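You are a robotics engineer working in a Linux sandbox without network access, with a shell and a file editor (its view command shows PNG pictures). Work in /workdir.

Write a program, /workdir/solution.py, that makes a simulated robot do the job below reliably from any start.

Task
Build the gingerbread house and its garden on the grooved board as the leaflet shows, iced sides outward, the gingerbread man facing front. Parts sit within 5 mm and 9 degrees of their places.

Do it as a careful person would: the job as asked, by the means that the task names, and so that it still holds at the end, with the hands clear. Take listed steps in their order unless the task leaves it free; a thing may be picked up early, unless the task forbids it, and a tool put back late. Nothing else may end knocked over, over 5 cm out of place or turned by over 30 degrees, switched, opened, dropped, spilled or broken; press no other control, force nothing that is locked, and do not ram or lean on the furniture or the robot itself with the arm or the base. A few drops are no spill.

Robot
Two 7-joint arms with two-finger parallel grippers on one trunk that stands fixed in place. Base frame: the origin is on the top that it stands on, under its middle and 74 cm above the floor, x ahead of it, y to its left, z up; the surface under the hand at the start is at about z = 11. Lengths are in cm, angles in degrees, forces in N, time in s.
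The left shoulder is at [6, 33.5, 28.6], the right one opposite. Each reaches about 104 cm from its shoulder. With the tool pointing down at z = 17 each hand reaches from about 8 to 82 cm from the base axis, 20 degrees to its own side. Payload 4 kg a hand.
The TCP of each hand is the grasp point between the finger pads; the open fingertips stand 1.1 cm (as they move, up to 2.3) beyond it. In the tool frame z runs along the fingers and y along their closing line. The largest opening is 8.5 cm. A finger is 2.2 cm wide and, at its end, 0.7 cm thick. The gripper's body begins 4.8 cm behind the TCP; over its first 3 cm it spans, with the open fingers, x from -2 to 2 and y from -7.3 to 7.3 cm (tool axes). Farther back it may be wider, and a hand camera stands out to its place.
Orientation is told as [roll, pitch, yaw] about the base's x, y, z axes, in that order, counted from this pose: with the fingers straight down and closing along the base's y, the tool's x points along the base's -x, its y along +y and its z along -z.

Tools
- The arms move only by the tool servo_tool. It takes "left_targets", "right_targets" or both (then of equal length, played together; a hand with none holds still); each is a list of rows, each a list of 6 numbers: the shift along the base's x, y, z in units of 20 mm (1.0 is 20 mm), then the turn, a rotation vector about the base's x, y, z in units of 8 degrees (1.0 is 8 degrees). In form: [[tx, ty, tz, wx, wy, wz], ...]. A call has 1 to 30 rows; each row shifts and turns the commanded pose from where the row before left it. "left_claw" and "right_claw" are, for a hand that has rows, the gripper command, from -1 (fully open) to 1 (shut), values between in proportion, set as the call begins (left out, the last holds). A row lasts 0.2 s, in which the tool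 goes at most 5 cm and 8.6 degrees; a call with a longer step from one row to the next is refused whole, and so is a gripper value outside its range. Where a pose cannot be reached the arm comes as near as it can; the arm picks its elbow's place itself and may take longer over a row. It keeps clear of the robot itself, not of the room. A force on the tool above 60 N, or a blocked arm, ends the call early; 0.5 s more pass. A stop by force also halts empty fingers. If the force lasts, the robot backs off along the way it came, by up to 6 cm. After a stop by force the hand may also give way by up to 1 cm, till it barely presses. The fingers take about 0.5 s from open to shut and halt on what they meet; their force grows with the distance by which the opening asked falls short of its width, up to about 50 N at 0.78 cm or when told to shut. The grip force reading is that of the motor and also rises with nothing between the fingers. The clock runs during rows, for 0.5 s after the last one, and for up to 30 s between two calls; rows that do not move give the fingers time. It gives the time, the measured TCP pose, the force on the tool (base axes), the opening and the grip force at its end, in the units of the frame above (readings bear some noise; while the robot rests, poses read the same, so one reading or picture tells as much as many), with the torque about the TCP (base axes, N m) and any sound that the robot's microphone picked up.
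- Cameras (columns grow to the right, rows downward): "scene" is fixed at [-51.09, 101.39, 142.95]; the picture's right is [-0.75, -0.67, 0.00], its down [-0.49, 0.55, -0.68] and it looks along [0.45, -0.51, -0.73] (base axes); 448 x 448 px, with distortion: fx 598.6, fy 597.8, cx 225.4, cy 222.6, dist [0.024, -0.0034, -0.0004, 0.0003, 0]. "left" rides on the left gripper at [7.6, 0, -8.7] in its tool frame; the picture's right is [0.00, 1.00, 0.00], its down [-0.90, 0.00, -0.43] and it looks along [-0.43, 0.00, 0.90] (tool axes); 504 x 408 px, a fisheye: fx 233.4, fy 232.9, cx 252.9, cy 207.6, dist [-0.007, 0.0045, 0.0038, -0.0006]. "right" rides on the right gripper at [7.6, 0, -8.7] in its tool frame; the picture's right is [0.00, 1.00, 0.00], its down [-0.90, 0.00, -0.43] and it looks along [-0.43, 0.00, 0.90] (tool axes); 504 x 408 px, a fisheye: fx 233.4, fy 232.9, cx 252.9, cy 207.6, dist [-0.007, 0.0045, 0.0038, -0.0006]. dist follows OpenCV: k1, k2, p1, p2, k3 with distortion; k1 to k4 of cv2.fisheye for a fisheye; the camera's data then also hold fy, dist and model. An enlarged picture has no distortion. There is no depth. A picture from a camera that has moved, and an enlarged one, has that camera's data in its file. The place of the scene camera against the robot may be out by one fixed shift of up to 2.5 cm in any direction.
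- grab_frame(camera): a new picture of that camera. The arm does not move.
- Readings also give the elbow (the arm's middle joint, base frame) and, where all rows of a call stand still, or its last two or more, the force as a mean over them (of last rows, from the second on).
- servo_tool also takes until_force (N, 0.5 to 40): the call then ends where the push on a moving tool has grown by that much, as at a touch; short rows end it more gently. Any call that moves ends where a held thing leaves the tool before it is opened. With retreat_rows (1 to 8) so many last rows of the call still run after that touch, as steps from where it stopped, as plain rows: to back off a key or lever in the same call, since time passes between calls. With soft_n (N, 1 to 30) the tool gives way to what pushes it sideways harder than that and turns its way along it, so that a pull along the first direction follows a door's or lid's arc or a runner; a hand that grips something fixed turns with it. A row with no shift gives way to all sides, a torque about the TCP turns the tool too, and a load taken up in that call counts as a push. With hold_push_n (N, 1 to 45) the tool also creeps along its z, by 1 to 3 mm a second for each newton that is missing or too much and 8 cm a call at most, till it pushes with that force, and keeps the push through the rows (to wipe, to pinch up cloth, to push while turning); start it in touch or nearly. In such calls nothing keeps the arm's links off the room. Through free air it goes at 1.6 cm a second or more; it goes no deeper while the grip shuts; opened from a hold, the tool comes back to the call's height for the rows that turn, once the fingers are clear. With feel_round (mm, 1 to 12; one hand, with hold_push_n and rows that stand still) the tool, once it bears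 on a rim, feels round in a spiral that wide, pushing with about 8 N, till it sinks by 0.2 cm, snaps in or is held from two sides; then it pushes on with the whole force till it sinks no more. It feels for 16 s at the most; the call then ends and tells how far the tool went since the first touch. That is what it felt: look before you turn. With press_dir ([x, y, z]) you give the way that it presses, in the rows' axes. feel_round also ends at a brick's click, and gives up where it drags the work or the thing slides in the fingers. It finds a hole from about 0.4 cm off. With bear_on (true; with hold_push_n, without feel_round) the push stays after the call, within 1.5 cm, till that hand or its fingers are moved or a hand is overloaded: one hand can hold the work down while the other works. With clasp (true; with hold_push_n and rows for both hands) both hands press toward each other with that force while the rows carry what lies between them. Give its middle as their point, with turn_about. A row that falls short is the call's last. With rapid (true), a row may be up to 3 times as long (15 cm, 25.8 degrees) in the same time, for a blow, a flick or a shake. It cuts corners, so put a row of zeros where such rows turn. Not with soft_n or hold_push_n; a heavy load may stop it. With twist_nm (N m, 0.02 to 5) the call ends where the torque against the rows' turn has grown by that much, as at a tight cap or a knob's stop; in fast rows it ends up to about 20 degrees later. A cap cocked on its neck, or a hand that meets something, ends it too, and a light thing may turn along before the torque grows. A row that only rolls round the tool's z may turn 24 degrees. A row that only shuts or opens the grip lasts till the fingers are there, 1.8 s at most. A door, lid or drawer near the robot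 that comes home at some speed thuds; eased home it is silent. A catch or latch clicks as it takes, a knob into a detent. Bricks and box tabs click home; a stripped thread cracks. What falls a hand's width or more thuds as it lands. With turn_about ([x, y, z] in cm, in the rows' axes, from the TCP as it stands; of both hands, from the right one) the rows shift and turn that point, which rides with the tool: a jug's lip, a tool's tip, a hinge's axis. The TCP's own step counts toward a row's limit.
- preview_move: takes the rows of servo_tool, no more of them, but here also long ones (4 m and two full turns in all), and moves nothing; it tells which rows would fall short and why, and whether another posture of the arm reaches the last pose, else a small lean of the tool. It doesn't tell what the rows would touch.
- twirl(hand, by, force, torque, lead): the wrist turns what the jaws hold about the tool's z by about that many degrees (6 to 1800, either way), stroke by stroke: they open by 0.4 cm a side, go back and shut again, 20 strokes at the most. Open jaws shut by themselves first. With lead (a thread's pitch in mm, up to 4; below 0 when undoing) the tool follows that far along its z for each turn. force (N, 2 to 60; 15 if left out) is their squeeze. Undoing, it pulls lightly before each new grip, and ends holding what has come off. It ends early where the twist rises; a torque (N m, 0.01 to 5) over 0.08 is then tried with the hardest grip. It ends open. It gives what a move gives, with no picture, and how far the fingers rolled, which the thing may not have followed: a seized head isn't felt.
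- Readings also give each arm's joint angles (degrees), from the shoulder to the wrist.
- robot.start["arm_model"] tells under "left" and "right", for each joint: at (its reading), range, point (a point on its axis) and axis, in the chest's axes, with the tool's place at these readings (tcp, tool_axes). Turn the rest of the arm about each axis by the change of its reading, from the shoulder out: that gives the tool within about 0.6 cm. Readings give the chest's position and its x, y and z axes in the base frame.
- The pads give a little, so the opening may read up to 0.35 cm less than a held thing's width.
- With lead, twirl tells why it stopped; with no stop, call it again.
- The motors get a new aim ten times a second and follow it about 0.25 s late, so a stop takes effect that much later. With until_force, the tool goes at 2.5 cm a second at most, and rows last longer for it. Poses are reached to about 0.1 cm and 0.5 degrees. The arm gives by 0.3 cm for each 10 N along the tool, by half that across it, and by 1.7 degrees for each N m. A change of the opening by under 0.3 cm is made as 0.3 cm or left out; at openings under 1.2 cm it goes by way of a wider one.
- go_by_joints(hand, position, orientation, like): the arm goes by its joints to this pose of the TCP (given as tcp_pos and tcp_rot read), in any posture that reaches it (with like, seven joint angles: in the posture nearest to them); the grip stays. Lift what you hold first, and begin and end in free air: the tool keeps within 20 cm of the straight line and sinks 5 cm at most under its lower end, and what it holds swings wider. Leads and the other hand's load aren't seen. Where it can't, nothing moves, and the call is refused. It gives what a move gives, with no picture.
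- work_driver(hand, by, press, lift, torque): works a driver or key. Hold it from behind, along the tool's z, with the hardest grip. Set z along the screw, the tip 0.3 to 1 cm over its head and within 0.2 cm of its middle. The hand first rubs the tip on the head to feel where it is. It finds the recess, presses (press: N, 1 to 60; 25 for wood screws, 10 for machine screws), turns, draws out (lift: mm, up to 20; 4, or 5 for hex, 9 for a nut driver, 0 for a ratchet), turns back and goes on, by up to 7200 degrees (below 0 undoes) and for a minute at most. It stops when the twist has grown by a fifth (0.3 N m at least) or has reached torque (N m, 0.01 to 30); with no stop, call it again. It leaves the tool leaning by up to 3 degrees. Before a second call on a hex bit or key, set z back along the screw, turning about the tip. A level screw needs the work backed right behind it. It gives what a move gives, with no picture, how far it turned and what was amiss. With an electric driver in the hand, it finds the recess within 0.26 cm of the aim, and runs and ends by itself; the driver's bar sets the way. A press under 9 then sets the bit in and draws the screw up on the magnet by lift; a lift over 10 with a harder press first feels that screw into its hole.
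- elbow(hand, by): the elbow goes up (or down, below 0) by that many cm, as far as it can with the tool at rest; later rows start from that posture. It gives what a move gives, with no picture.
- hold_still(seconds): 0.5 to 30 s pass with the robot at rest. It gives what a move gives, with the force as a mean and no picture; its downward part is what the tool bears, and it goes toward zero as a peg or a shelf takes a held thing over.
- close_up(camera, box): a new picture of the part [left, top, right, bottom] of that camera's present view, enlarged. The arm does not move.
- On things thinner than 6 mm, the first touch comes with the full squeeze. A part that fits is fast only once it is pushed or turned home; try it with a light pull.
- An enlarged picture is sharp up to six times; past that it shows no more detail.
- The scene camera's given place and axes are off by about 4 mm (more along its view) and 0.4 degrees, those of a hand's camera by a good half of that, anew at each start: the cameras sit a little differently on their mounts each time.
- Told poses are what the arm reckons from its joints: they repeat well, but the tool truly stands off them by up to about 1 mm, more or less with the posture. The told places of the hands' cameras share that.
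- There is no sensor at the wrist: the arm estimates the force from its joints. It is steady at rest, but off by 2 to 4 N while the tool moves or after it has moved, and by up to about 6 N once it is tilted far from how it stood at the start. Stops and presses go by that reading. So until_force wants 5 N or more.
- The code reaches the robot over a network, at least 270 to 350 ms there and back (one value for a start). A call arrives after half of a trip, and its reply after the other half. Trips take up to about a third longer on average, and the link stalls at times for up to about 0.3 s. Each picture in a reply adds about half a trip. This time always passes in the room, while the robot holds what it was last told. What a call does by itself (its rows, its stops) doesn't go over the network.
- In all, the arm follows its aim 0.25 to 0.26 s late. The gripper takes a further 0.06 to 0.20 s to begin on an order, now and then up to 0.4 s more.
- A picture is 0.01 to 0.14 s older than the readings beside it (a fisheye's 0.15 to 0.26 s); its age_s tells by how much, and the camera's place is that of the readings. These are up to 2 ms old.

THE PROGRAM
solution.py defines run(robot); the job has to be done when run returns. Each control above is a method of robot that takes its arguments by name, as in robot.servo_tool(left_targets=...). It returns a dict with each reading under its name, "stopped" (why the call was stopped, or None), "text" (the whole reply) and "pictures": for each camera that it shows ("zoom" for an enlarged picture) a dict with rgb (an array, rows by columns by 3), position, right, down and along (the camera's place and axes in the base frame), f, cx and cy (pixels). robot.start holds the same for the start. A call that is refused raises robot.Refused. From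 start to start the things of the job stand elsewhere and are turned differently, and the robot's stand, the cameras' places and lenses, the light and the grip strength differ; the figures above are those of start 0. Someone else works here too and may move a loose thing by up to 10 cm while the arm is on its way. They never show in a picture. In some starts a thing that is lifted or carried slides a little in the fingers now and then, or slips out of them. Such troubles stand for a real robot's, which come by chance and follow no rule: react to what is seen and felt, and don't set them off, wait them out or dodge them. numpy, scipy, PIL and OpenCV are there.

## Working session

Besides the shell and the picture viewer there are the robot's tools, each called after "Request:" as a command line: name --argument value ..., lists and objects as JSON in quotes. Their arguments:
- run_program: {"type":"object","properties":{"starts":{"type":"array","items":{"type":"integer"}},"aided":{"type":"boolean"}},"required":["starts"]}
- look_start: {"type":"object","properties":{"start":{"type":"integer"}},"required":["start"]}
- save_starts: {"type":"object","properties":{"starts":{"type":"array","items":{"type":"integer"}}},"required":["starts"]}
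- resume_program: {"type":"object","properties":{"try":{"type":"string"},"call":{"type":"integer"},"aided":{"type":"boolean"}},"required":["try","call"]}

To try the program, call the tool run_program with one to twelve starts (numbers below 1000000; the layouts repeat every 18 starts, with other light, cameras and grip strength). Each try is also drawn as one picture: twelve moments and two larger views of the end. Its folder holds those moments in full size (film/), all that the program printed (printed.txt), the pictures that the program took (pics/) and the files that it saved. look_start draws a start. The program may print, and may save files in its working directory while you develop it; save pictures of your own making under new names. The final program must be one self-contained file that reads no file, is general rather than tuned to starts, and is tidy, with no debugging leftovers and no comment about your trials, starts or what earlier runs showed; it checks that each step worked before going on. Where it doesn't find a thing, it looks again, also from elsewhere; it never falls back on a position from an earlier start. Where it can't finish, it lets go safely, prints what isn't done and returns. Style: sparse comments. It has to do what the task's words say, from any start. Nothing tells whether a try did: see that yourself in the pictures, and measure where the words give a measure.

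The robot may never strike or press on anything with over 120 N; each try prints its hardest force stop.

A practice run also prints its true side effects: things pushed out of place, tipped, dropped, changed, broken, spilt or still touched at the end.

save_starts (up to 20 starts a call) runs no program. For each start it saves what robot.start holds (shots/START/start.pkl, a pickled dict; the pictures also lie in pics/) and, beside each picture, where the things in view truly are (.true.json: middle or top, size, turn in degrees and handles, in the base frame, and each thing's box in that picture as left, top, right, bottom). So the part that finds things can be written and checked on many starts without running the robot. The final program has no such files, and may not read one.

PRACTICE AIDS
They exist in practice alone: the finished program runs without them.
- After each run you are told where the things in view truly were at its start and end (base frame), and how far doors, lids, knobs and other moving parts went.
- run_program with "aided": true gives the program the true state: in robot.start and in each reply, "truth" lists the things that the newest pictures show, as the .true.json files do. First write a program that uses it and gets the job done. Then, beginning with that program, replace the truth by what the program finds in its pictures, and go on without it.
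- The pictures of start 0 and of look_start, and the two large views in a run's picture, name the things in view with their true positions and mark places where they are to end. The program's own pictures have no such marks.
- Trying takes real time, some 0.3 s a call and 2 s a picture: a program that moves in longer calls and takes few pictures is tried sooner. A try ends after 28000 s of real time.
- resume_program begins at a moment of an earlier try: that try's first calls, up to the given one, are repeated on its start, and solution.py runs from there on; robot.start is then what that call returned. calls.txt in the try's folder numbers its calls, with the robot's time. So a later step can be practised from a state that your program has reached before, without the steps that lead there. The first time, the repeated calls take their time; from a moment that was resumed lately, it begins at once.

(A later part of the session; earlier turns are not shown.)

```bash
cd /workdir; cat src/m0_geom.py src/m1_shapes.py
```

```text
"""Builds the gingerbread house and its garden. Lengths are in cm, poses are 4x4 matrices."""
import itertools
from collections import Counter, namedtuple
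from contextlib import suppress
from functools import cache, cached_property

import cv2
import numpy as np
from scipy.optimize import least_squares
from scipy.spatial.transform import Rotation

HANDS = ("left", "right")
OTHER = {"left": "right", "right": "left"}
SIDE = {"left": 1.0, "right": -1.0}


class Trouble(Exception):
    """A step did not work."""


class Impasse(Trouble):
    """Trying the step again would not help."""


# ---------------------------------------------------------------- geometry

def rodrigues(vector):
    return cv2.Rodrigues(np.asarray(vector, float))[0]


def rotvec(matrix):
    sine = np.array([matrix[2, 1] - matrix[1, 2], matrix[0, 2] - matrix[2, 0], matrix[1, 0] - matrix[0, 1]]) / 2
    size, cosine = np.linalg.norm(sine), (np.trace(matrix[:3, :3]) - 1) / 2
    if cosine < -0.99:
        return Rotation.from_matrix(matrix[:3, :3]).as_rotvec()
    return sine * np.arctan2(size, cosine) / max(size, 1e-15)


def frame(rotation, position):
    pose = np.eye(4)
    pose[:3, :3], pose[:3, 3] = rotation, position
    return pose


def shift(x=0.0, y=0.0, z=0.0):
    return frame(np.eye(3), (x, y, z))


def turn(axis, degrees):
    return frame(rodrigues(np.eye(3)["xyz".index(axis)] * np.radians(degrees)), 0.0)


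def nudge(six):
    return frame(rodrigues(six[3:]), six[:3])


def inverse(pose):
    return frame(pose[:3, :3].T, -pose[:3, :3].T @ pose[:3, 3])


def carry(pose, points):
    return np.asarray(points, float) @ pose[:3, :3].T + pose[:3, 3]


def difference(a, b):
    """Shift and turn from pose a to pose b, in a's axes."""
    step = inverse(a) @ b
    return np.r_[step[:3, 3], rotvec(step)]


def stride(a, b):
    """Shift and turn from pose a to pose b, in the base's axes."""
    return np.r_[b[:3, 3] - a[:3, 3], rotvec(b[:3, :3] @ a[:3, :3].T)]


def close(a, b, distance, degrees=2.0):
    step = stride(a, b)
    return np.linalg.norm(step[:3]) < distance and np.degrees(np.linalg.norm(step[3:])) < degrees


def blend(a, b, fraction):
    step = stride(a, b) * fraction
    return frame(rodrigues(step[3:]) @ a[:3, :3], a[:3, 3] + step[:3])


def lifted(pose, z):
    return shift(z=max(0.0, z - pose[2, 3])) @ pose


def unit(vectors):
    return vectors / (np.linalg.norm(vectors, axis=-1, keepdims=True) + 1e-12)


def heading(pose):
    return np.degrees(np.arctan2(pose[1, 0], pose[0, 0]))


def level(pose, z=0.0):
    return shift(pose[0, 3], pose[1, 3], z) @ turn("z", heading(pose))


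def wrap(degrees):
    return (degrees + 180.0) % 360.0 - 180.0


def rectangle(x0, x1, y0, y1):
    return [(x0, y0), (x1, y0), (x1, y1), (x0, y1)]


def circle(radius, x=0.0, y=0.0, corners=20):
    angles = np.arange(corners) * 2 * np.pi / corners
    return np.c_[x + radius * np.cos(angles), y + radius * np.sin(angles)]


def mirrored(half):
    return list(half) + [(-x, y) for x, y in reversed(half) if x]


def spread(a, b, spacing, inset=0.0):
    length = np.linalg.norm(b - a)
    inset = min(inset, 0.45 * length)
    count = max(1, round((length - 2 * inset) / spacing))
    along = inset + (np.arange(count) + 0.5) / count * (length - 2 * inset)
    return a + along[:, None] * (b - a) / length


# ---------------------------------------------------------------- shapes

FLAT, UPRIGHT, SIDEWAYS = np.eye(4), turn("x", 90), turn("z", 90) @ turn("x", 90)


def prism(ring, low, high, place):
    """The two ends, the side normals and the axis of a prism."""
    ring = np.array(ring, float)
    if cv2.contourArea(np.float32(ring), True) < 0:
        ring = ring[::-1]
    lower, upper = (carry(place, np.c_[ring, np.full(len(ring), z)]) for z in (low, high))
    return lower, upper, unit(np.cross(np.roll(lower, -1, 0) - lower, place[:3, 2])), place[:3, 2]


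def edges(prisms):
    for lower, upper, sides, axis in prisms:
        for i in range(len(lower)):
            yield lower[i - 1], lower[i], sides[i - 1], -axis
            yield upper[i - 1], upper[i], sides[i - 1], axis
            if np.cross(sides[i - 1], sides[i]) @ axis > 0:
                yield lower[i], upper[i], sides[i - 1], sides[i]


def faces(prisms):
    """Polygons that cover the prisms, with sides short enough to bend in a fisheye."""
    for lower, upper, _, _ in prisms:
        for ring in (lower, upper, *np.stack([lower, np.roll(lower, -1, 0), np.roll(upper, -1, 0), upper], 1)):
            yield np.concatenate([np.linspace(a, b, 1 + int(np.linalg.norm(b - a) / 2.5), endpoint=False)
                                  for a, b in zip(ring, np.roll(ring, -1, 0))])


class Shape:
    """A solid made of prisms, each given as (ring, low, high, placement). The first one has the colour."""

    def __init__(self, parts, colour=None):
        self.parts, self.colour = parts, colour
        self.prisms = [prism(*part) for part in parts]
        self.corners = np.concatenate([np.r_[lower, upper] for lower, upper, _, _ in self.prisms])
        self.middle = (self.corners.min(0) + self.corners.max(0)) / 2
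        self.radius = np.linalg.norm(self.corners - self.middle, axis=1).max()
        self.marks = self.corners

    def miss(self, a, b):
        """How far the solid's points are apart at most between two poses."""
        return np.linalg.norm(carry(a, self.marks) - carry(b, self.marks), axis=1).max()

    @cached_property
    def faces(self):
        return list(faces(self.prisms))

    @property
    def cover(self):
        """The faces that can hide its own outline."""
        return self.faces

    @cached_property
    def cloud(self):
        points = np.concatenate([self.corners] + [spread(a, b, 0.7) for a, b, _, _ in edges(self.prisms)])
        return points[np.unique(np.round(points / 0.25), axis=0, return_index=True)[1]]

    @cached_property
    def planes(self):
        hulls = [prism(cv2.convexHull(np.float32(ring))[:, 0], *rest) for ring, *rest in self.parts]
        normals = [np.r_[sides, [-axis, axis]] for _, _, sides, axis in hulls]
        anchors = np.concatenate([np.r_[lower, lower[:1], upper[:1]] for lower, upper, _, _ in hulls])
        starts = np.cumsum([0] + [len(n) for n in normals[:-1]])
        normals = np.concatenate(normals)
        return normals.T, (normals * anchors).sum(1), starts

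    def gap(self, points):
        """A lower bound of the points' distance from the convex hulls of the prisms."""
        normals, offsets, starts = self.planes
        near = points[((points > self.corners.min(0) - 2) & (points < self.corners.max(0) + 2)).all(1)]
        return np.maximum.reduceat(near @ normals - offsets, starts, axis=1).min(initial=2.0)

    @cached_property
    def samples(self):
        return np.array([np.r_[p, unit(b - a), first, second] for a, b, first, second in edges(self.prisms[:1])
                         for p in spread(a, b, 0.25, 0.15)])

    def outline(self, eye):
        """Points, directions and outward normals of the edges that are in silhouette from eye."""
        points, along, first, second = np.split(self.samples, 4, axis=1)
        sight = eye - points
        keep = ((first * sight).sum(1) > 0) != ((second * sight).sum(1) > 0)
        return points[keep], along[keep], (first + second)[keep]


class Slab(Shape):
    """A flat block, known by the rims of its top and of the holes in it."""
    cover = ()

    def __init__(self, ring, height, colour, holes=(), islands=()):
        super().__init__([(ring, 0.0, height, FLAT)], colour)
        rims = []
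        for rings, sign, spacing in (([ring], 1, 0.4), (islands, 1, 0.35), (holes, -1, 0.3)):
            for _, top, sides, _ in (prism(each, 0.0, height, FLAT) for each in rings):
                for a, b, side in zip(top, np.roll(top, -1, 0), sides):
                    rims += [np.r_[p, unit(b - a), sign * side] for p in spread(a, b, spacing, 0.2)]
        self.rims = np.array(rims)

    def outline(self, eye):
        return np.split(self.rims, 3, axis=1)


class Post(Shape):
    """A stick with red bands and a red head, which is given as (radius, height) pairs."""

    def __init__(self, stem, bands, head):
        widest = max(head)[0]
        super().__init__([(circle(0.9 * widest, corners=10), head[1][1], head[-2][1], FLAT),
                          (circle(stem, corners=8), 0.0, head[-1][1], FLAT)], "red")
        self.stem, self.bands, self.marks = stem, bands, np.outer([0.0, head[-1][1]], [0.0, 0.0, 1.0])
        self.head = np.concatenate([np.c_[circle(r, corners=36), np.full(36, z)] for r, z in head])

    @cached_property
    def cover(self):
        return list(faces(self.prisms[:1]))

    def outline(self, eye):
        up, sight = np.array([0.0, 0.0, 1.0]), unit(eye - self.head.mean(0))
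        side = unit(np.cross(up, sight))
        near = np.cross(side, up)
        rows = [np.r_[self.head[np.argmax(self.head @ outward)], np.cross(outward, sight), outward]
                for outward in circle(1.0) @ [side, np.cross(sight, side)]]
        for (low, high), sign in itertools.product(self.bands, (-1, 1)):
            rows += [np.r_[sign * self.stem * side + z * up, up, sign * side] for z in np.linspace(low, high, 5)[1:4]]
            rows.append(np.r_[self.stem * near + (high if sign > 0 else low) * up, side, sign * up])
        return np.split(np.array(rows), 3, axis=1)


THICK, GROOVE, TOP, SEAT = 0.7, 0.76, 1.8, 0.6
WIDEST, TIP = 8.5, 2.35


def plate(half_outline):
    """x runs along a plate and z up from its foot; its iced side looks toward -y."""
    return Shape([(mirrored(half_outline), -THICK / 2, THICK / 2, UPRIGHT)], "biscuit")


def slot(x, y, length, width=GROOVE):
    return rectangle(x - length / 2, x + length / 2, y - width / 2, y + width / 2)


def box(x0, x1, y0, y1, z0, z1):
    return rectangle(x0, x1, y0, y1), z0, z1, FLAT


def rod(radius, low, high):
    return circle(radius, corners=12), low, high, FLAT


BOARD = Slab(
    slot(0, 0, 29, 25), TOP, "white",
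    holes=[slot(0, 4.5, 11.06, 12.04), slot(-2.2, -3.39, GROOVE, 2.86), slot(4.2, -6.0, 3.46)]
    + [ring for s in (-1, 1)
       for ring in (slot(s * 10.6, -4.8, 3.06), slot(s * 8.5, -10.8, 7.26), circle(0.5, s * 2.7, -10.8, 10))],
    islands=[slot(0, 4.5, 9.54, 10.52)])
RACK = Shape([box(-9.95, 9.95, -17.45, 2.45, 0.0, 1.6)], "biscuit")
LEAFLET = Shape([([(0.0, 0.0), (18.5, 0.0), (18.5, 26.8), (17.6, 26.8)], -21.2, 21.2, SIDEWAYS)])
MAST = Shape([rod(5.1, 0.0, 6.0), box(-10.0, 7.5, -3.2, 3.2, 6.0, 13.0), rod(2.5, 13.0, 60.0)])
COLUMN = Shape([rod(5.5, 0.0, 6.0), rod(5.25, 6.0, 19.0), rod(5.7, 19.0, 22.5), rod(7.2, 22.5, 34.0)])
SURROUNDINGS = Shape([box(-40.0, 40.0, -72.0, -62.0, 0.0, 70.0)])
UPPER_ARM = Shape([rod(5.5, 0.0, 42.0)])

TIERS = [(3.1, 0.0), (1.68, 2.37), (2.49, 2.37), (1.27, 4.57), (1.9, 4.57)]
EAVES = [(5.5, 0.0), (5.5, 5.07), (7.03, 6.05), (7.75, 6.93), (7.32, 7.35), (6.85, 6.82), (0.0, 12.55)]
SHAPES = {
    "wall": plate([(5.25, 0.0), (5.25, 7.42)]),
    "plain gable": plate(EAVES),
    "doorway gable": plate([(0.0, 5.48), (0.68, 5.48), (1.38, 4.74), (1.38, 0.0)] + EAVES),
    "door": plate([(1.4, 0.0), (1.4, 4.45), (0.7, 5.3)]),
    "lower tree": plate([(1.5, 0.0), (1.5, 1.3)] + [(x, z + 1.3) for x, z in TIERS]
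                        + [(0.75, 7.8), (0.39, 7.6), (0.39, 4.87)]),
    "upper tree": plate([(0.39, 3.53), (0.39, 0.33), (0.62, 0.0)] + TIERS + [(0.0, 8.05)]),
    "fence": plate([(3.6, 0.0), (3.6, 3.3), (2.88, 4.2), (2.16, 3.3), (1.44, 4.2), (0.72, 3.3), (0.0, 4.2)]),
    "man": plate([(1.7, 0.0), (1.7, 1.25), (1.05, 3.8), (2.0, 3.9), (2.3, 4.4), (2.0, 4.9), (0.6, 5.2),
                  (1.0, 5.7), (1.0, 6.45), (0.5, 7.0)]),
    "roof": Shape([box(-4.35, 4.35, -7.5, 7.5, 0.0, THICK), rod(1.05, THICK, 2.3)], "biscuit"),
    "chimney": Shape([(mirrored([(0.0, 1.4), (1.7, 0.0), (1.9, 0.0), (1.9, 4.05)]), -1.3, 1.3, UPRIGHT),
                      box(-2.0, 2.0, -1.4, 1.4, 4.05, 4.5)], "biscuit"),
    "post": Post(0.45, [(1.4, 1.8), (2.2, 2.6), (3.0, 3.4)],
                 [(0.5, 4.0), (0.75, 4.4), (0.84, 4.8), (0.84, 5.4), (0.75, 5.8), (0.55, 6.15), (0.25, 6.3)]),
}
EDGE_ON = {"door": Shape([(mirrored([(1.1, 1.7), (1.1, 4.3), (0.55, 4.95)]), -0.47, 0.47, UPRIGHT)], "red")}
TOPS = {
    "rack": Slab(slot(0, -7.5, 19.9, 19.9), 1.6, "biscuit"),
    "leaflet": Slab(slot(0, 8.5, 42.0, 17.0), 0.2, "red"),
    "roof": Slab(slot(0, 0, 8.7, 15.0), THICK, "biscuit"),
    "chimney": Slab(slot(0, 0, 4.0, 2.8), 4.5, "white"),
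    "post": Slab(circle(0.85, corners=12), 5.2, "red"),
}


def drawn_back(opening):
    """How far the fingertips are drawn back from where they are when shut."""
    return 1.2 * (opening / WIDEST) ** 2.7


@cache
def gripper(opening, whole=True):
    """The hand in the tool frame; without whole, only what its own camera sees of it."""
    half, back = opening / 2, drawn_back(opening)
    parts = [(mirrored([(1.6, -5.0), (4.3, -8.3), (4.3, -10.0)]), -1.85, 1.85, SIDEWAYS)]
    for side in (-1, 1):
        knuckle = [(half + 0.2, 1.45), (half + 1.5, 1.45), (half + 3.3, 2.1), (half + 3.7, 2.7), (half + 0.2, 3.3)]
        links = [(half + 3.7, 2.7 + back), (6.5 + 0.25 * half, 6.4 + 0.65 * half),
                 (6.2 + 0.2 * half, 7.3 + 0.6 * half), (3.0, 6.0 + 0.6 * half), (half + 0.2, 3.3 + back)]
        for ring, lift, width in ((rectangle(half, half + 0.7, -TIP, 1.5), back, 1.1),
                                  (rectangle(half, half + 1.4, -1.7, 2.0), back, 0.8),
                                  (knuckle, back, 1.45), (links, 0.0, 1.85)):
            parts.append(([(side * y, -h - lift) for y, h in ring], -width, width, SIDEWAYS))
    if whole:
        parts += [rod(4.1, -31.0, -10.0), box(3.5, 9.9, -1.5, 1.5, -12.5, -8.4),
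                  box(-5.7, -3.0, -1.6, 1.6, -12.5, -8.3), box(3.0, 8.2, -4.6, 4.6, -18.0, -13.2)]
    return Shape(parts)


def clearance(shape, pose, others):
    """The least gap between a shape and others, which are (shape, pose) pairs; 2 cm counts as free."""
    least, middle = 2.0, carry(pose, shape.middle)
    for other, place in others:
        if np.linalg.norm(carry(place, other.middle) - middle) < shape.radius + other.radius + least:
            relative = inverse(pose) @ place
            least = min(least, shape.gap(carry(relative, other.cloud)),
                        other.gap(carry(inverse(relative), shape.cloud)))
    return least
```

```bash
cd /workdir; cat src/m2_vision.py src/m3_arm.py
```

```text
# ---------------------------------------------------------------- vision

MOUNT = shift(7.57, 0.0, -8.73) @ turn("y", -25.49) @ turn("z", 90)

COLOURS = {
    "white": lambda r, g, b: np.minimum(np.minimum(r, g), b),
    "biscuit": lambda r, g, b: (2 * r - g - b) / (r + g + b + 0.12),
    "red": lambda r, g, b: (r - 2 * g + b) / (r + g + b + 0.12),
}


class View:
    """A picture with its lens and the place of its camera."""

    def __init__(self, picture, mount=MOUNT):
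        axes = np.transpose([picture[key] for key in ("right", "down", "along")])
        self.tool = frame(Rotation.from_matrix(axes).as_matrix(), picture["position"]) @ inverse(MOUNT)
        self.pose = self.tool @ mount
        self.rgb = np.float32(picture["rgb"]) / 255
        self.size = np.array(self.rgb.shape[1::-1])
        self.focal = np.array([picture["f"], picture.get("fy", picture["f"])])
        self.centre = np.array([picture["cx"], picture["cy"]]) - 0.5
        self.fisheye = picture["dist"] if picture.get("model") == "fisheye" else None
        self.rim = np.full(self.rgb.shape[:2], self.fisheye is not None, np.uint8)
        cv2.circle(self.rim, self.centre.astype(int).tolist(), self.size[0] // 2 - 8, 0, -1)
        self.hidden, self.own, self.layers = self.rim, [], {}

    def project(self, points):
        local = (points - self.pose[:3, 3]) @ self.pose[:3, :3]
        if self.fisheye is None:
            return local[..., :2] / np.maximum(local[..., 2:], 0.5) * self.focal + self.centre
        radius = np.linalg.norm(local[..., :2], axis=-1, keepdims=True) + 1e-9
        angle = np.arctan2(radius, local[..., 2:])
        bent = angle * np.polyval([*self.fisheye[::-1], 1.0], np.minimum(angle, 1.3) ** 2)
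        return local[..., :2] / radius * bent * self.focal + self.centre

    def scale(self, points):
        """Pixels to the centimetre at the points."""
        return self.focal[0] / np.linalg.norm(points - self.pose[:3, 3], axis=-1)

    def layer(self, colour):
        if colour not in self.layers:
            self.layers[colour] = COLOURS[colour](*cv2.split(cv2.GaussianBlur(self.rgb, (0, 0), 0.8)))
        return self.layers[colour]

    def paint(self, polygons, pose, depth=np.inf):
        mask = np.zeros_like(self.rim)
        points = carry(pose, np.concatenate(polygons))
        sight = points - self.pose[:3, 3]
        ahead = (sight @ self.pose[:3, 2] > 1.0) & (np.linalg.norm(sight, axis=1) < depth)
        pixels = np.round(np.clip(self.project(points), -4000, 4000) * 8).astype(np.int32)
        ends = np.cumsum([len(polygon) for polygon in polygons])
        for first, last in zip([0, *ends], ends):
            if ahead[first:last].any():
                cv2.fillPoly(mask, [pixels[first:last][ahead[first:last]]], 1, shift=3)
        return mask

    def hide(self, solids, margin=3, part=None):
        """Leaves out the robot and the solids, which are (shape, pose) pairs, from now on.

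        What lies behind the part stays in, unless it has the part's colour.
        """
        mask = self.rim.copy()
        for shape, pose in [*self.own, *solids]:
            depth = np.inf
            if part and shape.colour != part.shape.colour:
                depth = np.linalg.norm(carry(part.pose, part.shape.corners) - self.pose[:3, 3], axis=1).max() + 0.5
            mask |= self.paint(shape.faces, pose, depth)
        self.hidden = cv2.dilate(mask, np.ones((2 * margin + 1, 2 * margin + 1), np.uint8))
        return self

    def free(self, pixels):
        x, y = np.round(np.clip(pixels, 0, self.size - 1)).astype(int).T
        return ((pixels > 3) & (pixels < self.size - 4)).all(-1) & (self.hidden[y, x] == 0).T


def sample(image, pixels):
    pixels = np.float32(pixels)
    return cv2.remap(image, pixels[..., 0], pixels[..., 1], cv2.INTER_LINEAR, borderMode=cv2.BORDER_REPLICATE)


def visible_outline(view, shape, pose, floor=-1.0):
    """Outline points above the floor, in the shape's frame, that the view can show, with pixels and normals."""
    points, along, outward = shape.outline(carry(inverse(pose), view.pose[:3, 3]))
    pixels = view.project(carry(pose, points))
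    tangent = unit(view.project(carry(pose, points + 0.01 * along)) - pixels)
    normal = np.c_[-tangent[:, 1], tangent[:, 0]]
    normal *= np.sign(((view.project(carry(pose, points + 0.01 * outward)) - pixels) * normal).sum(1))[:, None]
    keep = view.free(pixels) & (points[:, 2] > floor)
    if keep.any() and shape.cover:
        keep &= sample(view.paint(shape.cover, pose), (pixels + 2.5 * normal)[None])[0] == 0
    return points[keep], pixels[keep], normal[keep]


def edge_offsets(image, pixels, normal, reach):
    """How far along each normal the image falls most steeply, and by how much."""
    steps = np.arange(-np.ceil(reach) - 2, np.ceil(reach) + 2.1, 0.5)
    profile = sample(image, pixels[:, None] + steps[None, :, None] * normal[:, None])
    fall, steps = profile[:, :-6] - profile[:, 6:], steps[3:-3]
    best = np.argmax(fall * np.exp(-0.35 * (steps / reach) ** 2), axis=1)
    rows, inner = np.arange(len(best)), np.clip(best, 1, len(steps) - 2)
    before, peak, after = (fall[rows, inner + k] for k in (-1, 0, 1))
    fraction = np.clip(0.5 * (before - after) / np.minimum(before - 2 * peak + after, -1e-6), -1.5, 1.5)
    return steps[inner] + 0.5 * fraction, np.where(best == inner, peak, 0.0)


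Fit = namedtuple("Fit", "pose expected found share covariance")


def merit(seen):
    return seen.found - 0.5 * (seen.expected - seen.found)


def fit(shape, pose, views, doubt, reaches, axes=np.eye(4), prior=None, floor=-1.0):
    """Fits the shape's outline to the views' edges, which are sought within each of the reaches in turn.

    doubt is that of the prior pose, in cm and degrees along the axes, which are a pose in the shape's frame.
    Blur makes edges swell, so each view's swell is fitted too.
    """
    def moved(six):
        return pose @ axes @ nudge(six) @ inverse(axes)

    prior = pose if prior is None else prior
    stiffness = 1.0 / np.r_[doubt[:3], np.radians(doubt[3:]), np.full(len(views), 0.3)]
    swell = np.zeros(len(views))
    for reach in reaches:
        matches = []
        for index, view in enumerate(views):
            points, pixels, normal = visible_outline(view, shape, pose, floor)
            if len(points):
                width = max(2.0, reach * view.scale(carry(pose, shape.middle)))
                offset, contrast = edge_offsets(view.layer(shape.colour), pixels, normal, width)
                weight = np.clip((contrast - 0.04) / 0.1, 0.0, 1.0)
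                matches.append((index, points, normal, (pixels * normal).sum(1) + offset, weight, width))
        for _ in range(4):
            rows, errors = [np.diag(stiffness)], [-stiffness * np.r_[difference(prior @ axes, pose @ axes), swell]]
            probes = [pose] + [moved(1e-4 * axis) for axis in np.eye(6)]
            expected = found = 0
            for index, points, normal, goal, weight, width in matches:
                values = (views[index].project(np.array([carry(probe, points) for probe in probes])) * normal).sum(2)
                error = goal - values[0] - swell[index]
                trust = np.sqrt(weight) / (1 + (error / max(0.8, 0.3 * width)) ** 2) / 1.5
                slopes = np.c_[(values[1:] - values[0]).T / 1e-4, np.eye(len(views))[[index] * len(points)]]
                rows.append(slopes * trust[:, None])
                errors.append(error * trust)
                expected += len(points)
                found += int(((np.abs(error) < max(1.2, 0.6 * width)) & (weight > 0.3)).sum())
            system = np.vstack(rows)
            covariance = np.linalg.inv(system.T @ system)
            step = covariance @ system.T @ np.concatenate(errors)
            pose, swell = moved(step[:6]), swell + step[6:]
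    return Fit(pose, expected, found, found / max(expected, 1), covariance[:6, :6])


def search(slab, views, region, yaws, count=1, cell=0.4):
    """The best level poses for the slab's top in a region (x0, x1, y0, y1), as (contrast, pose) pairs."""
    border = np.ceil(slab.radius + np.abs(slab.middle[:2]).max())
    xs, ys = (np.arange(low - border, high + border, cell) for low, high in np.reshape(region, (2, 2)))
    grid = np.stack(np.meshgrid(xs, ys, slab.rims[0, 2], indexing="ij"), -1)[:, :, 0]
    total, weight = np.zeros((2, *grid.shape[:2]), np.float32)
    for view in views:
        pixels = view.project(grid)
        share = view.free(pixels) * view.scale(grid) ** 2
        total += share * sample(view.layer(slab.colour), pixels)
        weight += share
    seen = np.float32(weight > 0)
    image = total / np.maximum(weight, 1e-6)
    half = int(border / cell)
    scores = []
    for yaw in yaws:
        means = []
        for depth in (-0.55, 0.45):
            cells = np.round(carry(turn("z", yaw), slab.rims[:, :3] + depth * slab.rims[:, 6:]) / cell).astype(int)
            kernel = np.zeros((2 * half + 1, 2 * half + 1), np.float32)
            np.add.at(kernel, (cells[:, 0] + half, cells[:, 1] + half), 1 / len(cells))
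            means.append([cv2.filter2D(layer, -1, kernel)[half:-half, half:-half] for layer in (image, seen)])
        (inside, inner), (outside, outer) = means
        contrast = inside / np.maximum(inner, 1e-3) - outside / np.maximum(outer, 1e-3)
        scores.append(contrast * np.clip(2 * np.minimum(inner, outer) - 0.6, 0.0, 1.0))
    best, which = np.max(scores, axis=0), np.argmax(scores, axis=0)
    found = []
    for _ in range(count):
        i, j = np.unravel_index(np.argmax(best), best.shape)
        found.append((best[i, j], shift(xs[i + half], ys[j + half]) @ turn("z", yaws[which[i, j]])))
        cv2.circle(best, (int(j), int(i)), int(0.7 * slab.radius / cell), -1.0, -1)
    return found


def seam(view):
    """Where the dark line between the shut fingers is, in the camera's frame."""
    across = np.linspace(-1.0, 1.0, 101)
    grid = np.stack(np.meshgrid(1.1, across, np.linspace(-0.9, 0.9, 25), indexing="ij"), -1)[0]
    profile = sample(view.layer("white"), view.project(carry(view.tool, grid))).mean(1)
    dip = np.minimum(profile[:-20], profile[20:]) - profile[10:-10]
    weight = np.maximum(dip - 0.5 * dip.max(), 1e-9)
    return carry(inverse(view.pose) @ view.tool, (1.1, np.average(across[10:-10], weights=weight), 0.0))


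def calibrate(views, seams, board):
    """The cameras' true mounts and the board's pose, from each hand's views of the board and its fingers' seam."""
    sightings = []
    for index, hand in enumerate(HANDS):
        for view in views[hand]:
            seen = fit(BOARD, board, [view], [1, 1, 1, 1, 1, 2], [1.0, 0.6, 0.4, 0.25, 0.2])
            if seen.found > 100 and seen.share > 0.6:
                noise = seen.covariance + np.diag(np.repeat([0.04, 0.0015], 3) ** 2)
                weights = np.linalg.inv(np.linalg.cholesky(noise))
                sightings.append((index, view.tool, inverse(view.pose) @ seen.pose, weights))
    doubt = np.r_[np.tile(np.repeat([0.2, 0.005], 3), 2), 2.0, 2.0, 0.03, 0.0007, 0.0007, 0.1]

    def errors(x):
        *mounts, place = (base @ nudge(six) for base, six in zip((MOUNT, MOUNT, board), x.reshape(3, 6)))
        off_middle = [carry(mount, point)[1] / 0.01 for mount, point in zip(mounts, seams)]
        return np.concatenate([weights @ difference(place, tool @ mounts[index] @ seen)
                               for index, tool, seen, weights in sightings] + [off_middle, x / doubt])

    solution = least_squares(errors, np.zeros(18), x_scale=doubt).x.reshape(3, 6)
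    return {hand: MOUNT @ nudge(six) for hand, six in zip(HANDS, solution)}, level(board @ nudge(solution[2]))


# ---------------------------------------------------------------- arms

DOWN = turn("y", 180)
BALL_RADII = np.array([5.0, 7.5, 7.5, 6.0] + [6.0] * 7)


def hand_at(position, yaw, lean=0.0):
    """A tool pose with the fingers down, then leaned so that its camera looks farther out."""
    return shift(*position) @ turn("z", yaw) @ turn("y", -lean) @ DOWN


def paced(keys, pace=1.0):
    """Poses a row apart along the keys, easing in and out."""
    steps = [stride(a, b) for a, b in zip(keys, keys[1:])]
    lengths = [max(np.linalg.norm(s[:3]) / 4.6, np.degrees(np.linalg.norm(s[3:])) / 8.0, 1e-6) for s in steps]
    marks = np.r_[0.0, np.cumsum(lengths)] / pace
    shares = np.ones(int(np.ceil(marks[-1] + 0.999)))
    shares[[0, -1]] = 0.5
    places = np.interp(np.cumsum(shares) / shares.sum() * marks[-1], marks, np.arange(len(keys)))
    starts = np.minimum(places.astype(int), len(keys) - 2)
    return [blend(keys[i], keys[i + 1], place - i) for i, place in zip(starts, places)]


class Arm:
    """The kinematics of one arm, with joint angles in degrees."""

    def __init__(self, hand, start):
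        model = start["arm_model"][hand]
        chest = frame(np.transpose(start["chest axes"]), start["chest position"])
        self.side, self.at, self.limits = SIDE[hand], np.array(model["at"]), np.array(model["range"])
        self.points = carry(chest, model["point"])
        self.axes = unit(np.array(model["axis"]) @ chest[:3, :3].T)
        self.tool = chest @ frame(Rotation.from_matrix(np.transpose(model["tool_axes"])).as_matrix(), model["tcp"])
        self.shoulder = self.points[1]
        self.links = np.linalg.norm(np.diff([*self.points[1::2], self.tool[:3, 3]], axis=0), axis=1)

    def forward(self, joints):
        motion, points, axes = np.eye(4), np.empty((7, 3)), np.empty((7, 3))
        for i, angle in enumerate(np.radians(joints - self.at)):
            points[i], axes[i] = carry(motion, self.points[i]), motion[:3, :3] @ self.axes[i]
            rotation = rodrigues(self.axes[i] * angle)
            motion = motion @ frame(rotation, self.points[i] - rotation @ self.points[i])
        return motion @ self.tool, points, axes

    def posture(self, tool):
        """Roughly the joint angles that reach the pose with the elbow at its highest."""
        upper, fore, hand = self.links
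        x, y, z = tool[:3, 3] - hand * tool[:3, 2] - self.shoulder
        bend = np.arccos(np.clip((x * x + y * y + z * z - upper ** 2 - fore ** 2) / (2 * upper * fore), -1, 1))
        swing = np.arctan2(y, x)
        pitch = np.arctan2(np.hypot(x, y), z) - np.arctan2(fore * np.sin(bend), upper + fore * np.cos(bend))
        wrist = (rodrigues([0, 0, swing]) @ rodrigues([0, pitch + bend, 0])).T @ tool[:3, :3] * [-1, -1, 1]
        roll, flex = np.arctan2(wrist[1, 2], wrist[0, 2]), np.arccos(np.clip(wrist[2, 2], -1, 1))
        twist = np.arctan2(wrist[2, 1], -wrist[2, 0])
        return np.degrees([-self.side * swing, pitch, 0.0, bend, self.side * roll, flex, self.side * twist])

    def slack(self, joints):
        """Degrees to the nearest joint limit, stretched elbow or straight wrist."""
        limits = np.minimum(joints - self.limits[:, 0], self.limits[:, 1] - joints).min()
        return min(limits, joints[3] - 15.0, abs(joints[5]) - 8.0)

    def toward(self, joints, goal):
        """The least change of the joints that reaches the goal, as the servo makes it."""
        for _ in range(2):
            tool, points, axes = self.forward(joints)
            jacobian = np.vstack([np.cross(axes, tool[:3, 3] - points).T, axes.T])
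            joints = joints + np.degrees(np.linalg.lstsq(jacobian, stride(tool, goal), rcond=None)[0])
        return joints

    def follow(self, joints, poses, slack):
        """The postures along the poses, or None if the arm can't get through them with so much slack."""
        trail, least = [joints], min(slack, self.slack(joints) - 0.5)
        for goal in poses:
            trail.append(self.toward(trail[-1], goal))
            if self.slack(trail[-1]) < least or np.abs(trail[-1] - trail[-2]).max() > 35.0:
                return None
        return trail

    def sweep(self, joints, goal):
        """Poses from a posture to the goal that go round the arm's own base, folded in, and unwind the wrist."""
        start, end = self.forward(joints)[0], self.toward(self.posture(goal), goal)
        poses = []
        for fraction in np.linspace(0.0, 1.0, 13)[1:-1]:
            shares = np.full(7, fraction)
            shares[1::2] += np.sign(end[3] - joints[3]) * fraction * (1.0 - fraction)
            poses.append(self.forward(joints + shares * (end - joints))[0])
            poses[-1][2, 3] = start[2, 3] + shares[1] * (goal[2, 3] - start[2, 3])
        return poses + [goal]

    def links_in_view(self, joints):
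        points = self.forward(joints)[1]
        along = unit(points[3] - points[1])
        across = unit(np.cross(along, [1.0, 0.0, 0.01]))
        upper_arm = frame(np.c_[across, np.cross(along, across), along], points[1])
        return [(COLUMN, shift(*self.points[0, :2])), (UPPER_ARM, upper_arm)]

    def balls(self, joints):
        """Centres of the balls that cover the hand, the forearm and the upper arm."""
        tool, points, _ = self.forward(joints)
        hand = carry(tool, [(0, 0, -1), (0, 0, -8), (4, 0, -14), (0, 0, -23)])
        return np.r_[hand, np.linspace(points[5], points[3], 4), np.linspace(points[3], points[1], 5)[1:-1]]


class Rig:
    """The robot, moved by poses. aims holds the poses that the hands were last told.

    The readings place a hand a little otherwise than its pictures do; bias brings them in line with the pictures.
    """

    def __init__(self, robot):
        self.robot = robot
        self.arms = {hand: Arm(hand, robot.start) for hand in HANDS}
        self.lenses = {hand: View(robot.start["pictures"][hand]) for hand in HANDS}
        self.mounts = dict.fromkeys(HANDS, MOUNT)
        self.bias = {hand: self.lenses[hand].tool[:3, 3] - robot.start[f"{hand}_tcp_pos"] for hand in HANDS}
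        self.read(robot.start)
        self.aims = dict(self.tools)

    def read(self, reply):
        self.stopped = reply["stopped"]
        self.joints, self.opening, self.squeeze, self.force = (
            {hand: np.array(reply[f"{hand}_{key}"]) for hand in HANDS}
            for key in ("joint angles", "opening", "gripper_force", "wrist_force"))
        self.tools = {
            hand: frame(Rotation.from_euler("xyz", reply[f"{hand}_tcp_rot"], degrees=True).as_matrix(),
                        reply[f"{hand}_tcp_pos"] + self.bias[hand]) @ DOWN for hand in HANDS}

    def ask(self, control, **arguments):
        try:
            return getattr(self.robot, control)(**arguments)
        except self.robot.Refused as refusal:
            raise Trouble(f"{control} was refused: {refusal}") from refusal

    def call(self, control, **arguments):
        self.read(self.ask(control, **arguments))

    def at(self, hand, goal):
        return close(self.tools[hand], goal, 0.5)

    def move(self, paths, openings=None, rest=0, **options):
        """Plays the hands' poses together, a row each, and then rests for so many rows."""
        openings = openings or {}
        count = max(map(len, paths.values()), default=0) + rest
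        rows = {}
        for hand in {*paths, *openings}:
            poses = [self.aims[hand], *paths.get(hand, [])]
            poses += poses[-1:] * (count + 1 - len(poses))
            rows[hand] = np.array([stride(a, b) for a, b in zip(poses, poses[1:])]) / np.repeat([2, np.radians(8)], 3)
        options.update({f"{hand}_claw": float(1 - 2 * min(gap, WIDEST) / WIDEST) for hand, gap in openings.items()})
        for chunk in np.array_split(np.arange(count), -(-count // 30)):
            self.call("servo_tool", **{f"{hand}_targets": rows[hand][chunk].round(5).tolist() for hand in rows},
                      **options)
            options = {key: value for key, value in options.items() if not key.endswith("claw")}
            if self.stopped:
                self.aims.update({hand: self.tools[hand] for hand in rows})
                return
        for hand, path in paths.items():
            if path:
                self.aims[hand] = blend(path[-1], self.tools[hand], 0.2 if self.at(hand, path[-1]) else 1.0)

    def jump(self, hand, tool):
        """Goes to the pose by the joints, which also brings the elbow back to the top."""
        angles = Rotation.from_matrix((tool @ DOWN)[:3, :3]).as_euler("xyz", degrees=True)
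        self.call("go_by_joints", hand=hand, position=tool[:3, 3].tolist(), orientation=angles.tolist(),
                  like=self.arms[hand].posture(tool).tolist())
        self.aims[hand] = self.tools[hand]
        if self.stopped:
            raise Impasse(self.stopped)

    def look(self, hand, points=None):
        """A picture of the hand's camera, enlarged to the points if they are given."""
        if points is None:
            picture = self.ask("grab_frame", camera=hand)["pictures"][hand]
        else:
            lens = self.lenses[hand]
            lens.pose = self.tools[hand] @ self.mounts[hand]
            pixels = lens.project(points)
            half = np.clip(np.ptp(pixels, axis=0).max() / 2 + 12, 42, 170)
            middle = np.clip((pixels.min(0) + pixels.max(0)) / 2, half, lens.size - half)
            window = np.r_[middle - half, middle + half].astype(int).tolist()
            picture = self.ask("close_up", camera=hand, box=window)["pictures"]["zoom"]
        view = View(picture, self.mounts[hand])
        self.bias[hand] += 0.2 * stride(self.tools[hand], view.tool)[:3]
        self.tools[hand] = view.tool
        view.own = self.body(hand)
        return view.hide([])

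    def body(self, camera):
        """The solids of the robot that can come into that hand's pictures."""
        hands = [(gripper(round(float(self.opening[hand]), 1), hand != camera), self.tools[hand]) for hand in HANDS]
        return hands + [link for hand in HANDS for link in self.arms[hand].links_in_view(self.joints[hand])]
```

```bash
cd /workdir; cat src/m4_scene.py; cat dev/wrap.py
```

```text
# ---------------------------------------------------------------- scene

ON_BOTH_RACKS = [("wall", 3.2, -5.0), ("lower tree", -4.6, -10.0), ("upper tree", 4.6, -10.0), ("fence", 4.0, -15.0)]
ON_RACK = {"left": [("doorway gable", 0.0, 0.0), ("door", -6.8, -5.0)] + ON_BOTH_RACKS,
           "right": [("plain gable", 0.0, 0.0), ("man", -6.2, -5.0)] + ON_BOTH_RACKS}
LOOSE = {"roof": 2, "chimney": 1, "post": 2}
LEAST_CONTRAST = {"roof": 0.14, "chimney": 0.2, "post": 0.14}
LEAST_SHARE = {"roof": 0.7, "chimney": 0.65, "post": 0.3}
CAUGHT = {"fence": 9.5, "plain gable": 6.5, "doorway gable": 6.5}  # the tilt with one end on the rim
STANDING = [1.0, 1.0, 0.03, 0.1, 0.1, 4.0]


class Part:
    """home is the table, a hand's name for the rack on that side, or the board; place is set once it is built in."""

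    def __init__(self, kind, pose, home="table"):
        self.kind, self.shape, self.pose, self.home = kind, SHAPES[kind], pose, home
        self.place = self.seen = None

    def surround(self, margin=0.0):
        offsets = margin * np.r_[np.eye(3), -np.eye(3)]
        return (carry(self.pose, self.shape.corners)[:, None] + offsets).reshape(-1, 3)


class Scene:
    """What stands where on the table."""

    def __init__(self, arms):
        self.robot = [(MAST, np.eye(4))] + [(COLUMN, shift(*arm.points[0, :2])) for arm in arms.values()]
        self.board, self.leaflet, self.racks, self.parts = None, None, {}, []

    def part_solids(self, *without):
        return [(part.shape, part.pose) for part in self.parts if part not in without]

    def solids(self, *without):
        middle = shift(*self.table().reshape(2, 2).mean(1))
        fixed = [(BOARD, self.board), (LEAFLET, self.leaflet), (SURROUNDINGS, middle)]
        return self.robot + fixed + [(RACK, pose) for pose in self.racks.values()] + self.part_solids(*without)

    def table(self):
        x, y = np.mean([pose[:2, 3] for pose in self.racks.values()], axis=0)
        return np.array([x - 49.0, x + 31.0, y - 61.7, y + 61.7])

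    def waiting(self, kind):
        return [part for part in self.parts if part.kind == kind and part.place is None]

    def missing(self, kind):
        return LOOSE.get(kind, 0) - sum(part.kind == kind for part in self.parts)

    def find_fixtures(self, views):
        """Finds the board and the racks roughly; tells whether they were all seen."""
        (contrast, board), = search(BOARD, views, (10, 55, -30, 35), np.arange(-116.0, -63.0, 2.0))
        self.board = level(fit(BOARD, board, views, STANDING, [0.8, 0.5, 0.3]).pose)
        contrasts = [contrast]
        for hand in HANDS:
            x, y = self.board[:2, 3] + [10.0, SIDE[hand] * 30.0]
            (contrast, self.racks[hand]), = search(
                TOPS["rack"], views, (x - 12, x + 12, y - 10, y + 10), np.arange(-96.0, -83.0, 3.0))
            contrasts.append(contrast)
        return min(contrasts) > 0.1

    def measure_fixtures(self, views):
        self.parts = [Part(kind, self.racks[hand] @ shift(-SIDE[hand] * outward, back, 0.4), hand)
                      for hand in HANDS for kind, outward, back in ON_RACK[hand]]
        for hand in HANDS:
            self.measure_rack(hand, views, STANDING, [1.0, 0.6, 0.4, 0.3])
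        x0, x1, y0, y1 = self.table()
        for view in views:
            view.hide([(BOARD, self.board), *((RACK, pose) for pose in self.racks.values()), *self.part_solids()])
        region = (x1 - 30, x1 - 12, (y0 + y1) / 2 - 12, (y0 + y1) / 2 + 12)
        (_, self.leaflet), = search(TOPS["leaflet"], views, region, np.arange(-105.0, -74.0, 1.0))

    def measure_rack(self, hand, views, doubt, reaches):
        seen = fit(RACK, self.racks[hand], [view.hide(self.part_solids()) for view in views], doubt, reaches)
        if seen.found > 30 and seen.share > 0.5:
            change = level(seen.pose) @ inverse(self.racks[hand])
            self.racks[hand] = level(seen.pose)
            for part in self.parts:
                if part.home == hand:
                    part.pose = change @ part.pose

    def find_loose(self, kind, views, region, count):
        """Adds up to so many parts of that kind that stand in the region."""
        top, shape = TOPS[kind], TOPS[kind] if kind == "chimney" else SHAPES[kind]
        alike = [solid for solid in self.solids() if kind != "post" or solid[0] not in (BOARD, RACK, MAST)]
        for view in views:
            view.hide(alike, 1)
        yaws = np.arange(0.0, 180.0, {"roof": 6.0, "chimney": 15.0, "post": 180.0}[kind])
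        found = []
        for contrast, pose in search(top, views, region, yaws, count + 3):
            if contrast > LEAST_CONTRAST[kind] and len(found) < count:
                seen = fit(shape, pose, views, STANDING, [0.7, 0.4, 0.25])
                if seen.found >= 12 and seen.share > LEAST_SHARE[kind]:
                    found.append(Part(kind, level(seen.pose)))
        self.parts += found
        return found

    def find_on_board(self, part, views):
        """The fit of a part that has been let go on the board, where its foot is hidden and one end may have caught."""
        shape, hiding = (TOPS[part.kind], []) if part.kind == "chimney" else (part.shape, self.part_solids(part))
        views = [view.hide(hiding, part=part) for view in views]
        floor = TOP + 0.2 - part.pose[2, 3] if part.pose[2, 3] < TOP else -1.0
        starts = [part.pose] + [part.pose @ shift(-0.3 * way, 0.0, 0.6) @ turn("y", way * CAUGHT[part.kind])
                                for way in (-1, 1) if part.kind in CAUGHT and part.place]
        plain, *tilted = (fit(shape, start, views, [0.3, 0.3, 0.3, 3.0, 3.0, 3.0], [0.8, 0.5, 0.3, 0.15],
                              shift(*part.shape.middle), floor=floor) for start in starts)
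        better = [each for each in tilted if each.found > plain.found + 5 and each.share > plain.share + 0.05]
        return max(better, key=lambda each: each.found, default=plain)

    def find_again(self, part, view, near):
        """Measures a part's pose anew from above it or from near by; tells whether it may still be there."""
        if part.home == "table":
            self.parts.remove(part)
            found = self.find_loose(part.kind, [view], np.repeat(part.pose[:2, 3], 2) + [-12, 12, -12, 12], 1)
            self.parts = [each for each in self.parts if each not in found] + [part]
            if found:
                part.pose = min((found[0].pose @ turn("z", yaw) for yaw in (0, 180)),
                                key=lambda pose: part.shape.miss(pose, part.pose))
                return True
        if part.home in HANDS and not near:
            self.measure_rack(part.home, [view], [0.3, 0.3, 0.03, 0.1, 0.1, 1.0], [0.5, 0.3, 0.2])
            return True
        view.hide(self.part_solids(part), part=part)
        seen = self.find_on_board(part, [view]) if part.home == "board" else fit(
            EDGE_ON.get(part.kind, part.shape), part.pose, [view], [0.15, 0.2, 0.03, 0.3, 0.1, 0.4], [0.45, 0.3, 0.15],
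            floor=1.4 if part.home in HANDS else -1.0)
        report("sighted", part, view, seen)
        if seen.share > 0.4:
            part.pose = seen.pose
        return seen.share > 0.3 or seen.expected < 15 or part.kind not in LOOSE


# ================= development wrapper
import pickle as _pk, time as _tm, traceback as _tb
LIMIT = 99
_log, _notes, _snaps, _B = [], [], [], [None]
class _Done(Exception): pass
class _Rec:
    def __init__(s, robot): s._r, s.start, s.Refused = robot, robot.start, robot.Refused
    def __getattr__(s, name):
        def call(**k):
            try: r = getattr(s._r, name)(**k)
            except s._r.Refused as e:
                _log.append((name, k, dict(refused=str(e)))); raise
            q = dict(r); q['pictures'] = {c: {a: b for a, b in p.items() if a != 'rgb'} for c, p in r.get('pictures', {}).items()}
            _log.append((name, k, q)); return r
        return call
def _f(v, n=2): return '(' + ' '.join(f'{x:.{n}f}' for x in np.ravel(v)) + ')'
def _d(a, b):
    d = difference(a, b); return _f(d[:3]) + _f(np.degrees(d[3:]), 1)
def _truth(shape, pose):
    for n, k, r in _log[::-1]:
        if r.get('truth'):
            c = carry(pose, shape.middle); t = min(r['truth'], key=lambda t: np.linalg.norm(c - t['centre']))
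            return f" T {t['name'][:9]}{_f(_B[0].scene.board[:3,:3].T @ (t['centre'] - c), 2)} y{wrap(t['yaw']-heading(pose)):.0f} t{t['tilt']}" if np.linalg.norm(c - t['centre']) < 3 else ''
    return ''
def _force(h): return _f(next(r for n, k, r in _log[::-1] if h + '_wrist_force' in r)[h + '_wrist_force'], 1)
def report(tag, *a):
    b = _B[0]; rig = b.rig; s = ''
    if tag == 'plan':
        p = a[0]; s = f"== {p.part.kind} {p.hand} g{_f(p.grasp.pose[:3,3],1)} z{_f(p.grasp.pose[:3,2])} at {_f(p.part.pose[:2,3],0)} to {_f((inverse(b.scene.board)@p.target)[:2,3],1)} j{_f(rig.joints[p.hand],0)}"
    elif tag in ('again', 'near'): s = _d(a[1], a[0].pose) + _truth(a[0].shape, a[0].pose)
    elif tag == 'down': return HOOK and HOOK(tag, *a)
    elif tag == 'sighted': s = f"{a[2].found}/{a[2].expected}"
    elif tag == 'grip': s = f"{rig.opening[a[0]]:.2f} {rig.squeeze[a[0]]:.1f}N F{_force(a[0])} {rig.stopped or ''}"
    elif tag == 'register': s = f"{a[0]} {a[2].found}/{a[2].expected} {_d(b.scene.board, a[2].pose)}"
    elif tag in ('inspect', 'hover', 'probe', 'released', 'verify'):
        p, views, seen, ref = a[:4]
        if tag == 'released': p = Plan('left', p, None, None, None); s = p.part.kind[:7] + ' '
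        s += f"{seen.found}/{seen.expected} {_d(ref, seen.pose)} sd{_f(np.sqrt(np.diag(seen.covariance))[:3])}{_truth(p.part.shape, seen.pose)}" + (f" g{rig.opening[p.hand]:.2f}/{rig.squeeze[p.hand]:.1f}" if p.grasp else '')
        if tag == 'hover': s += f" L{a[4].found}"
        if tag == 'probe': s += f" RISE {a[4]:.2f} dF {a[5]:.1f}"
    elif tag == 'felt': s = f'{a[0]} {a[1]:.1f}' + (' MISS' if a[1] > 2.3 else '')
    elif tag == 'steer':
        p, goal, held = a; s = _d(goal @ held, rig.tools[p.hand] @ held) + f" F{_force(p.hand)} {rig.stopped or ''}"
    else: s = ' '.join(map(str, a))
    if _log and _log[-1][2].get('heard'): s += f" HEARD {_log[-1][2]['heard']}"
    t = next((r['time_s'] for n, k, r in _log[::-1] if 'time_s' in r), 0)
    _notes.append(f'{len(_log)} {t:.0f}s {tag} {s}')
    if HOOK: HOOK(tag, *a)
HOOK = None
_init, _fetch, _run = Builder.__init__, Builder.choose, run
def _init2(s, robot): _B[0] = s; _init(s, robot)
def _fetch2(s, kind):
    sc = s.scene
    if sum(p.place is not None for p in sc.parts) >= LIMIT: raise _Done()
    _snaps.append(dict(call=len(_log), board=sc.board, leaflet=sc.leaflet, racks=dict(sc.racks), mounts=s.rig.mounts, kind=kind,
        parts=[(p.kind, p.pose, p.home, None if p.place is None else [x is p.place for x in PLACES[p.kind]].index(True)) for p in sc.parts]))
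    return _fetch(s, kind)
Builder.__init__, Builder.choose = _init2, _fetch2
INJECT, _tried, _off, _insert, _hover = [], set(), [None], Builder.feel_in, Planner.hover
def _insert2(s):
    key = round(s.rig.robot.start['left_tcp_pos'][0], 2)
    if key in INJECT and s.plan.place.probes and id(s.plan.place) not in _tried:
        rng = np.random.default_rng(len(_tried) + int(key * 100)); _tried.add(id(s.plan.place))
        d = np.zeros(3); d[1 if s.plan.part.kind in ('wall', 'plain gable', 'doorway gable') or rng.random() < .6 else 0] = rng.choice([-1, 1]) * rng.choice([.15, .2, .3])
        report('inject', d); _off[0] = s.plan.target[:3, :3] @ d
    try: return _insert(s)
    finally: _off[0] = None
def _hover2(s, *a): return _hover(s, *a) if _off[0] is None else shift(*_off[0]) @ _hover(s, *a)
Builder.feel_in, Planner.hover = _insert2, _hover2
SKIP = ()
_complete = Builder.complete
def _complete2(s, kind):
    if kind in SKIP: return
    return _complete(s, kind)
Builder.complete = _complete2
def run(robot):
    try: _run(_Rec(robot))
    except _Done: pass
    except Exception: print(_tb.format_exc()[-700:])
    finally:
        print('placed', sum(p.place is not None for p in _B[0].scene.parts))
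        if type(robot).__name__ != 'Replay':
            _pk.dump(dict(log=_log, snaps=_snaps, start={k: ({c: {a: b for a, b in p.items() if a != 'rgb'} for c, p in v.items()} if k == 'pictures' else v) for k, v in robot.start.items()}), open('log.pkl', 'wb'))
            open('notes.txt', 'w').write('\n'.join(_notes) + '\n')
```

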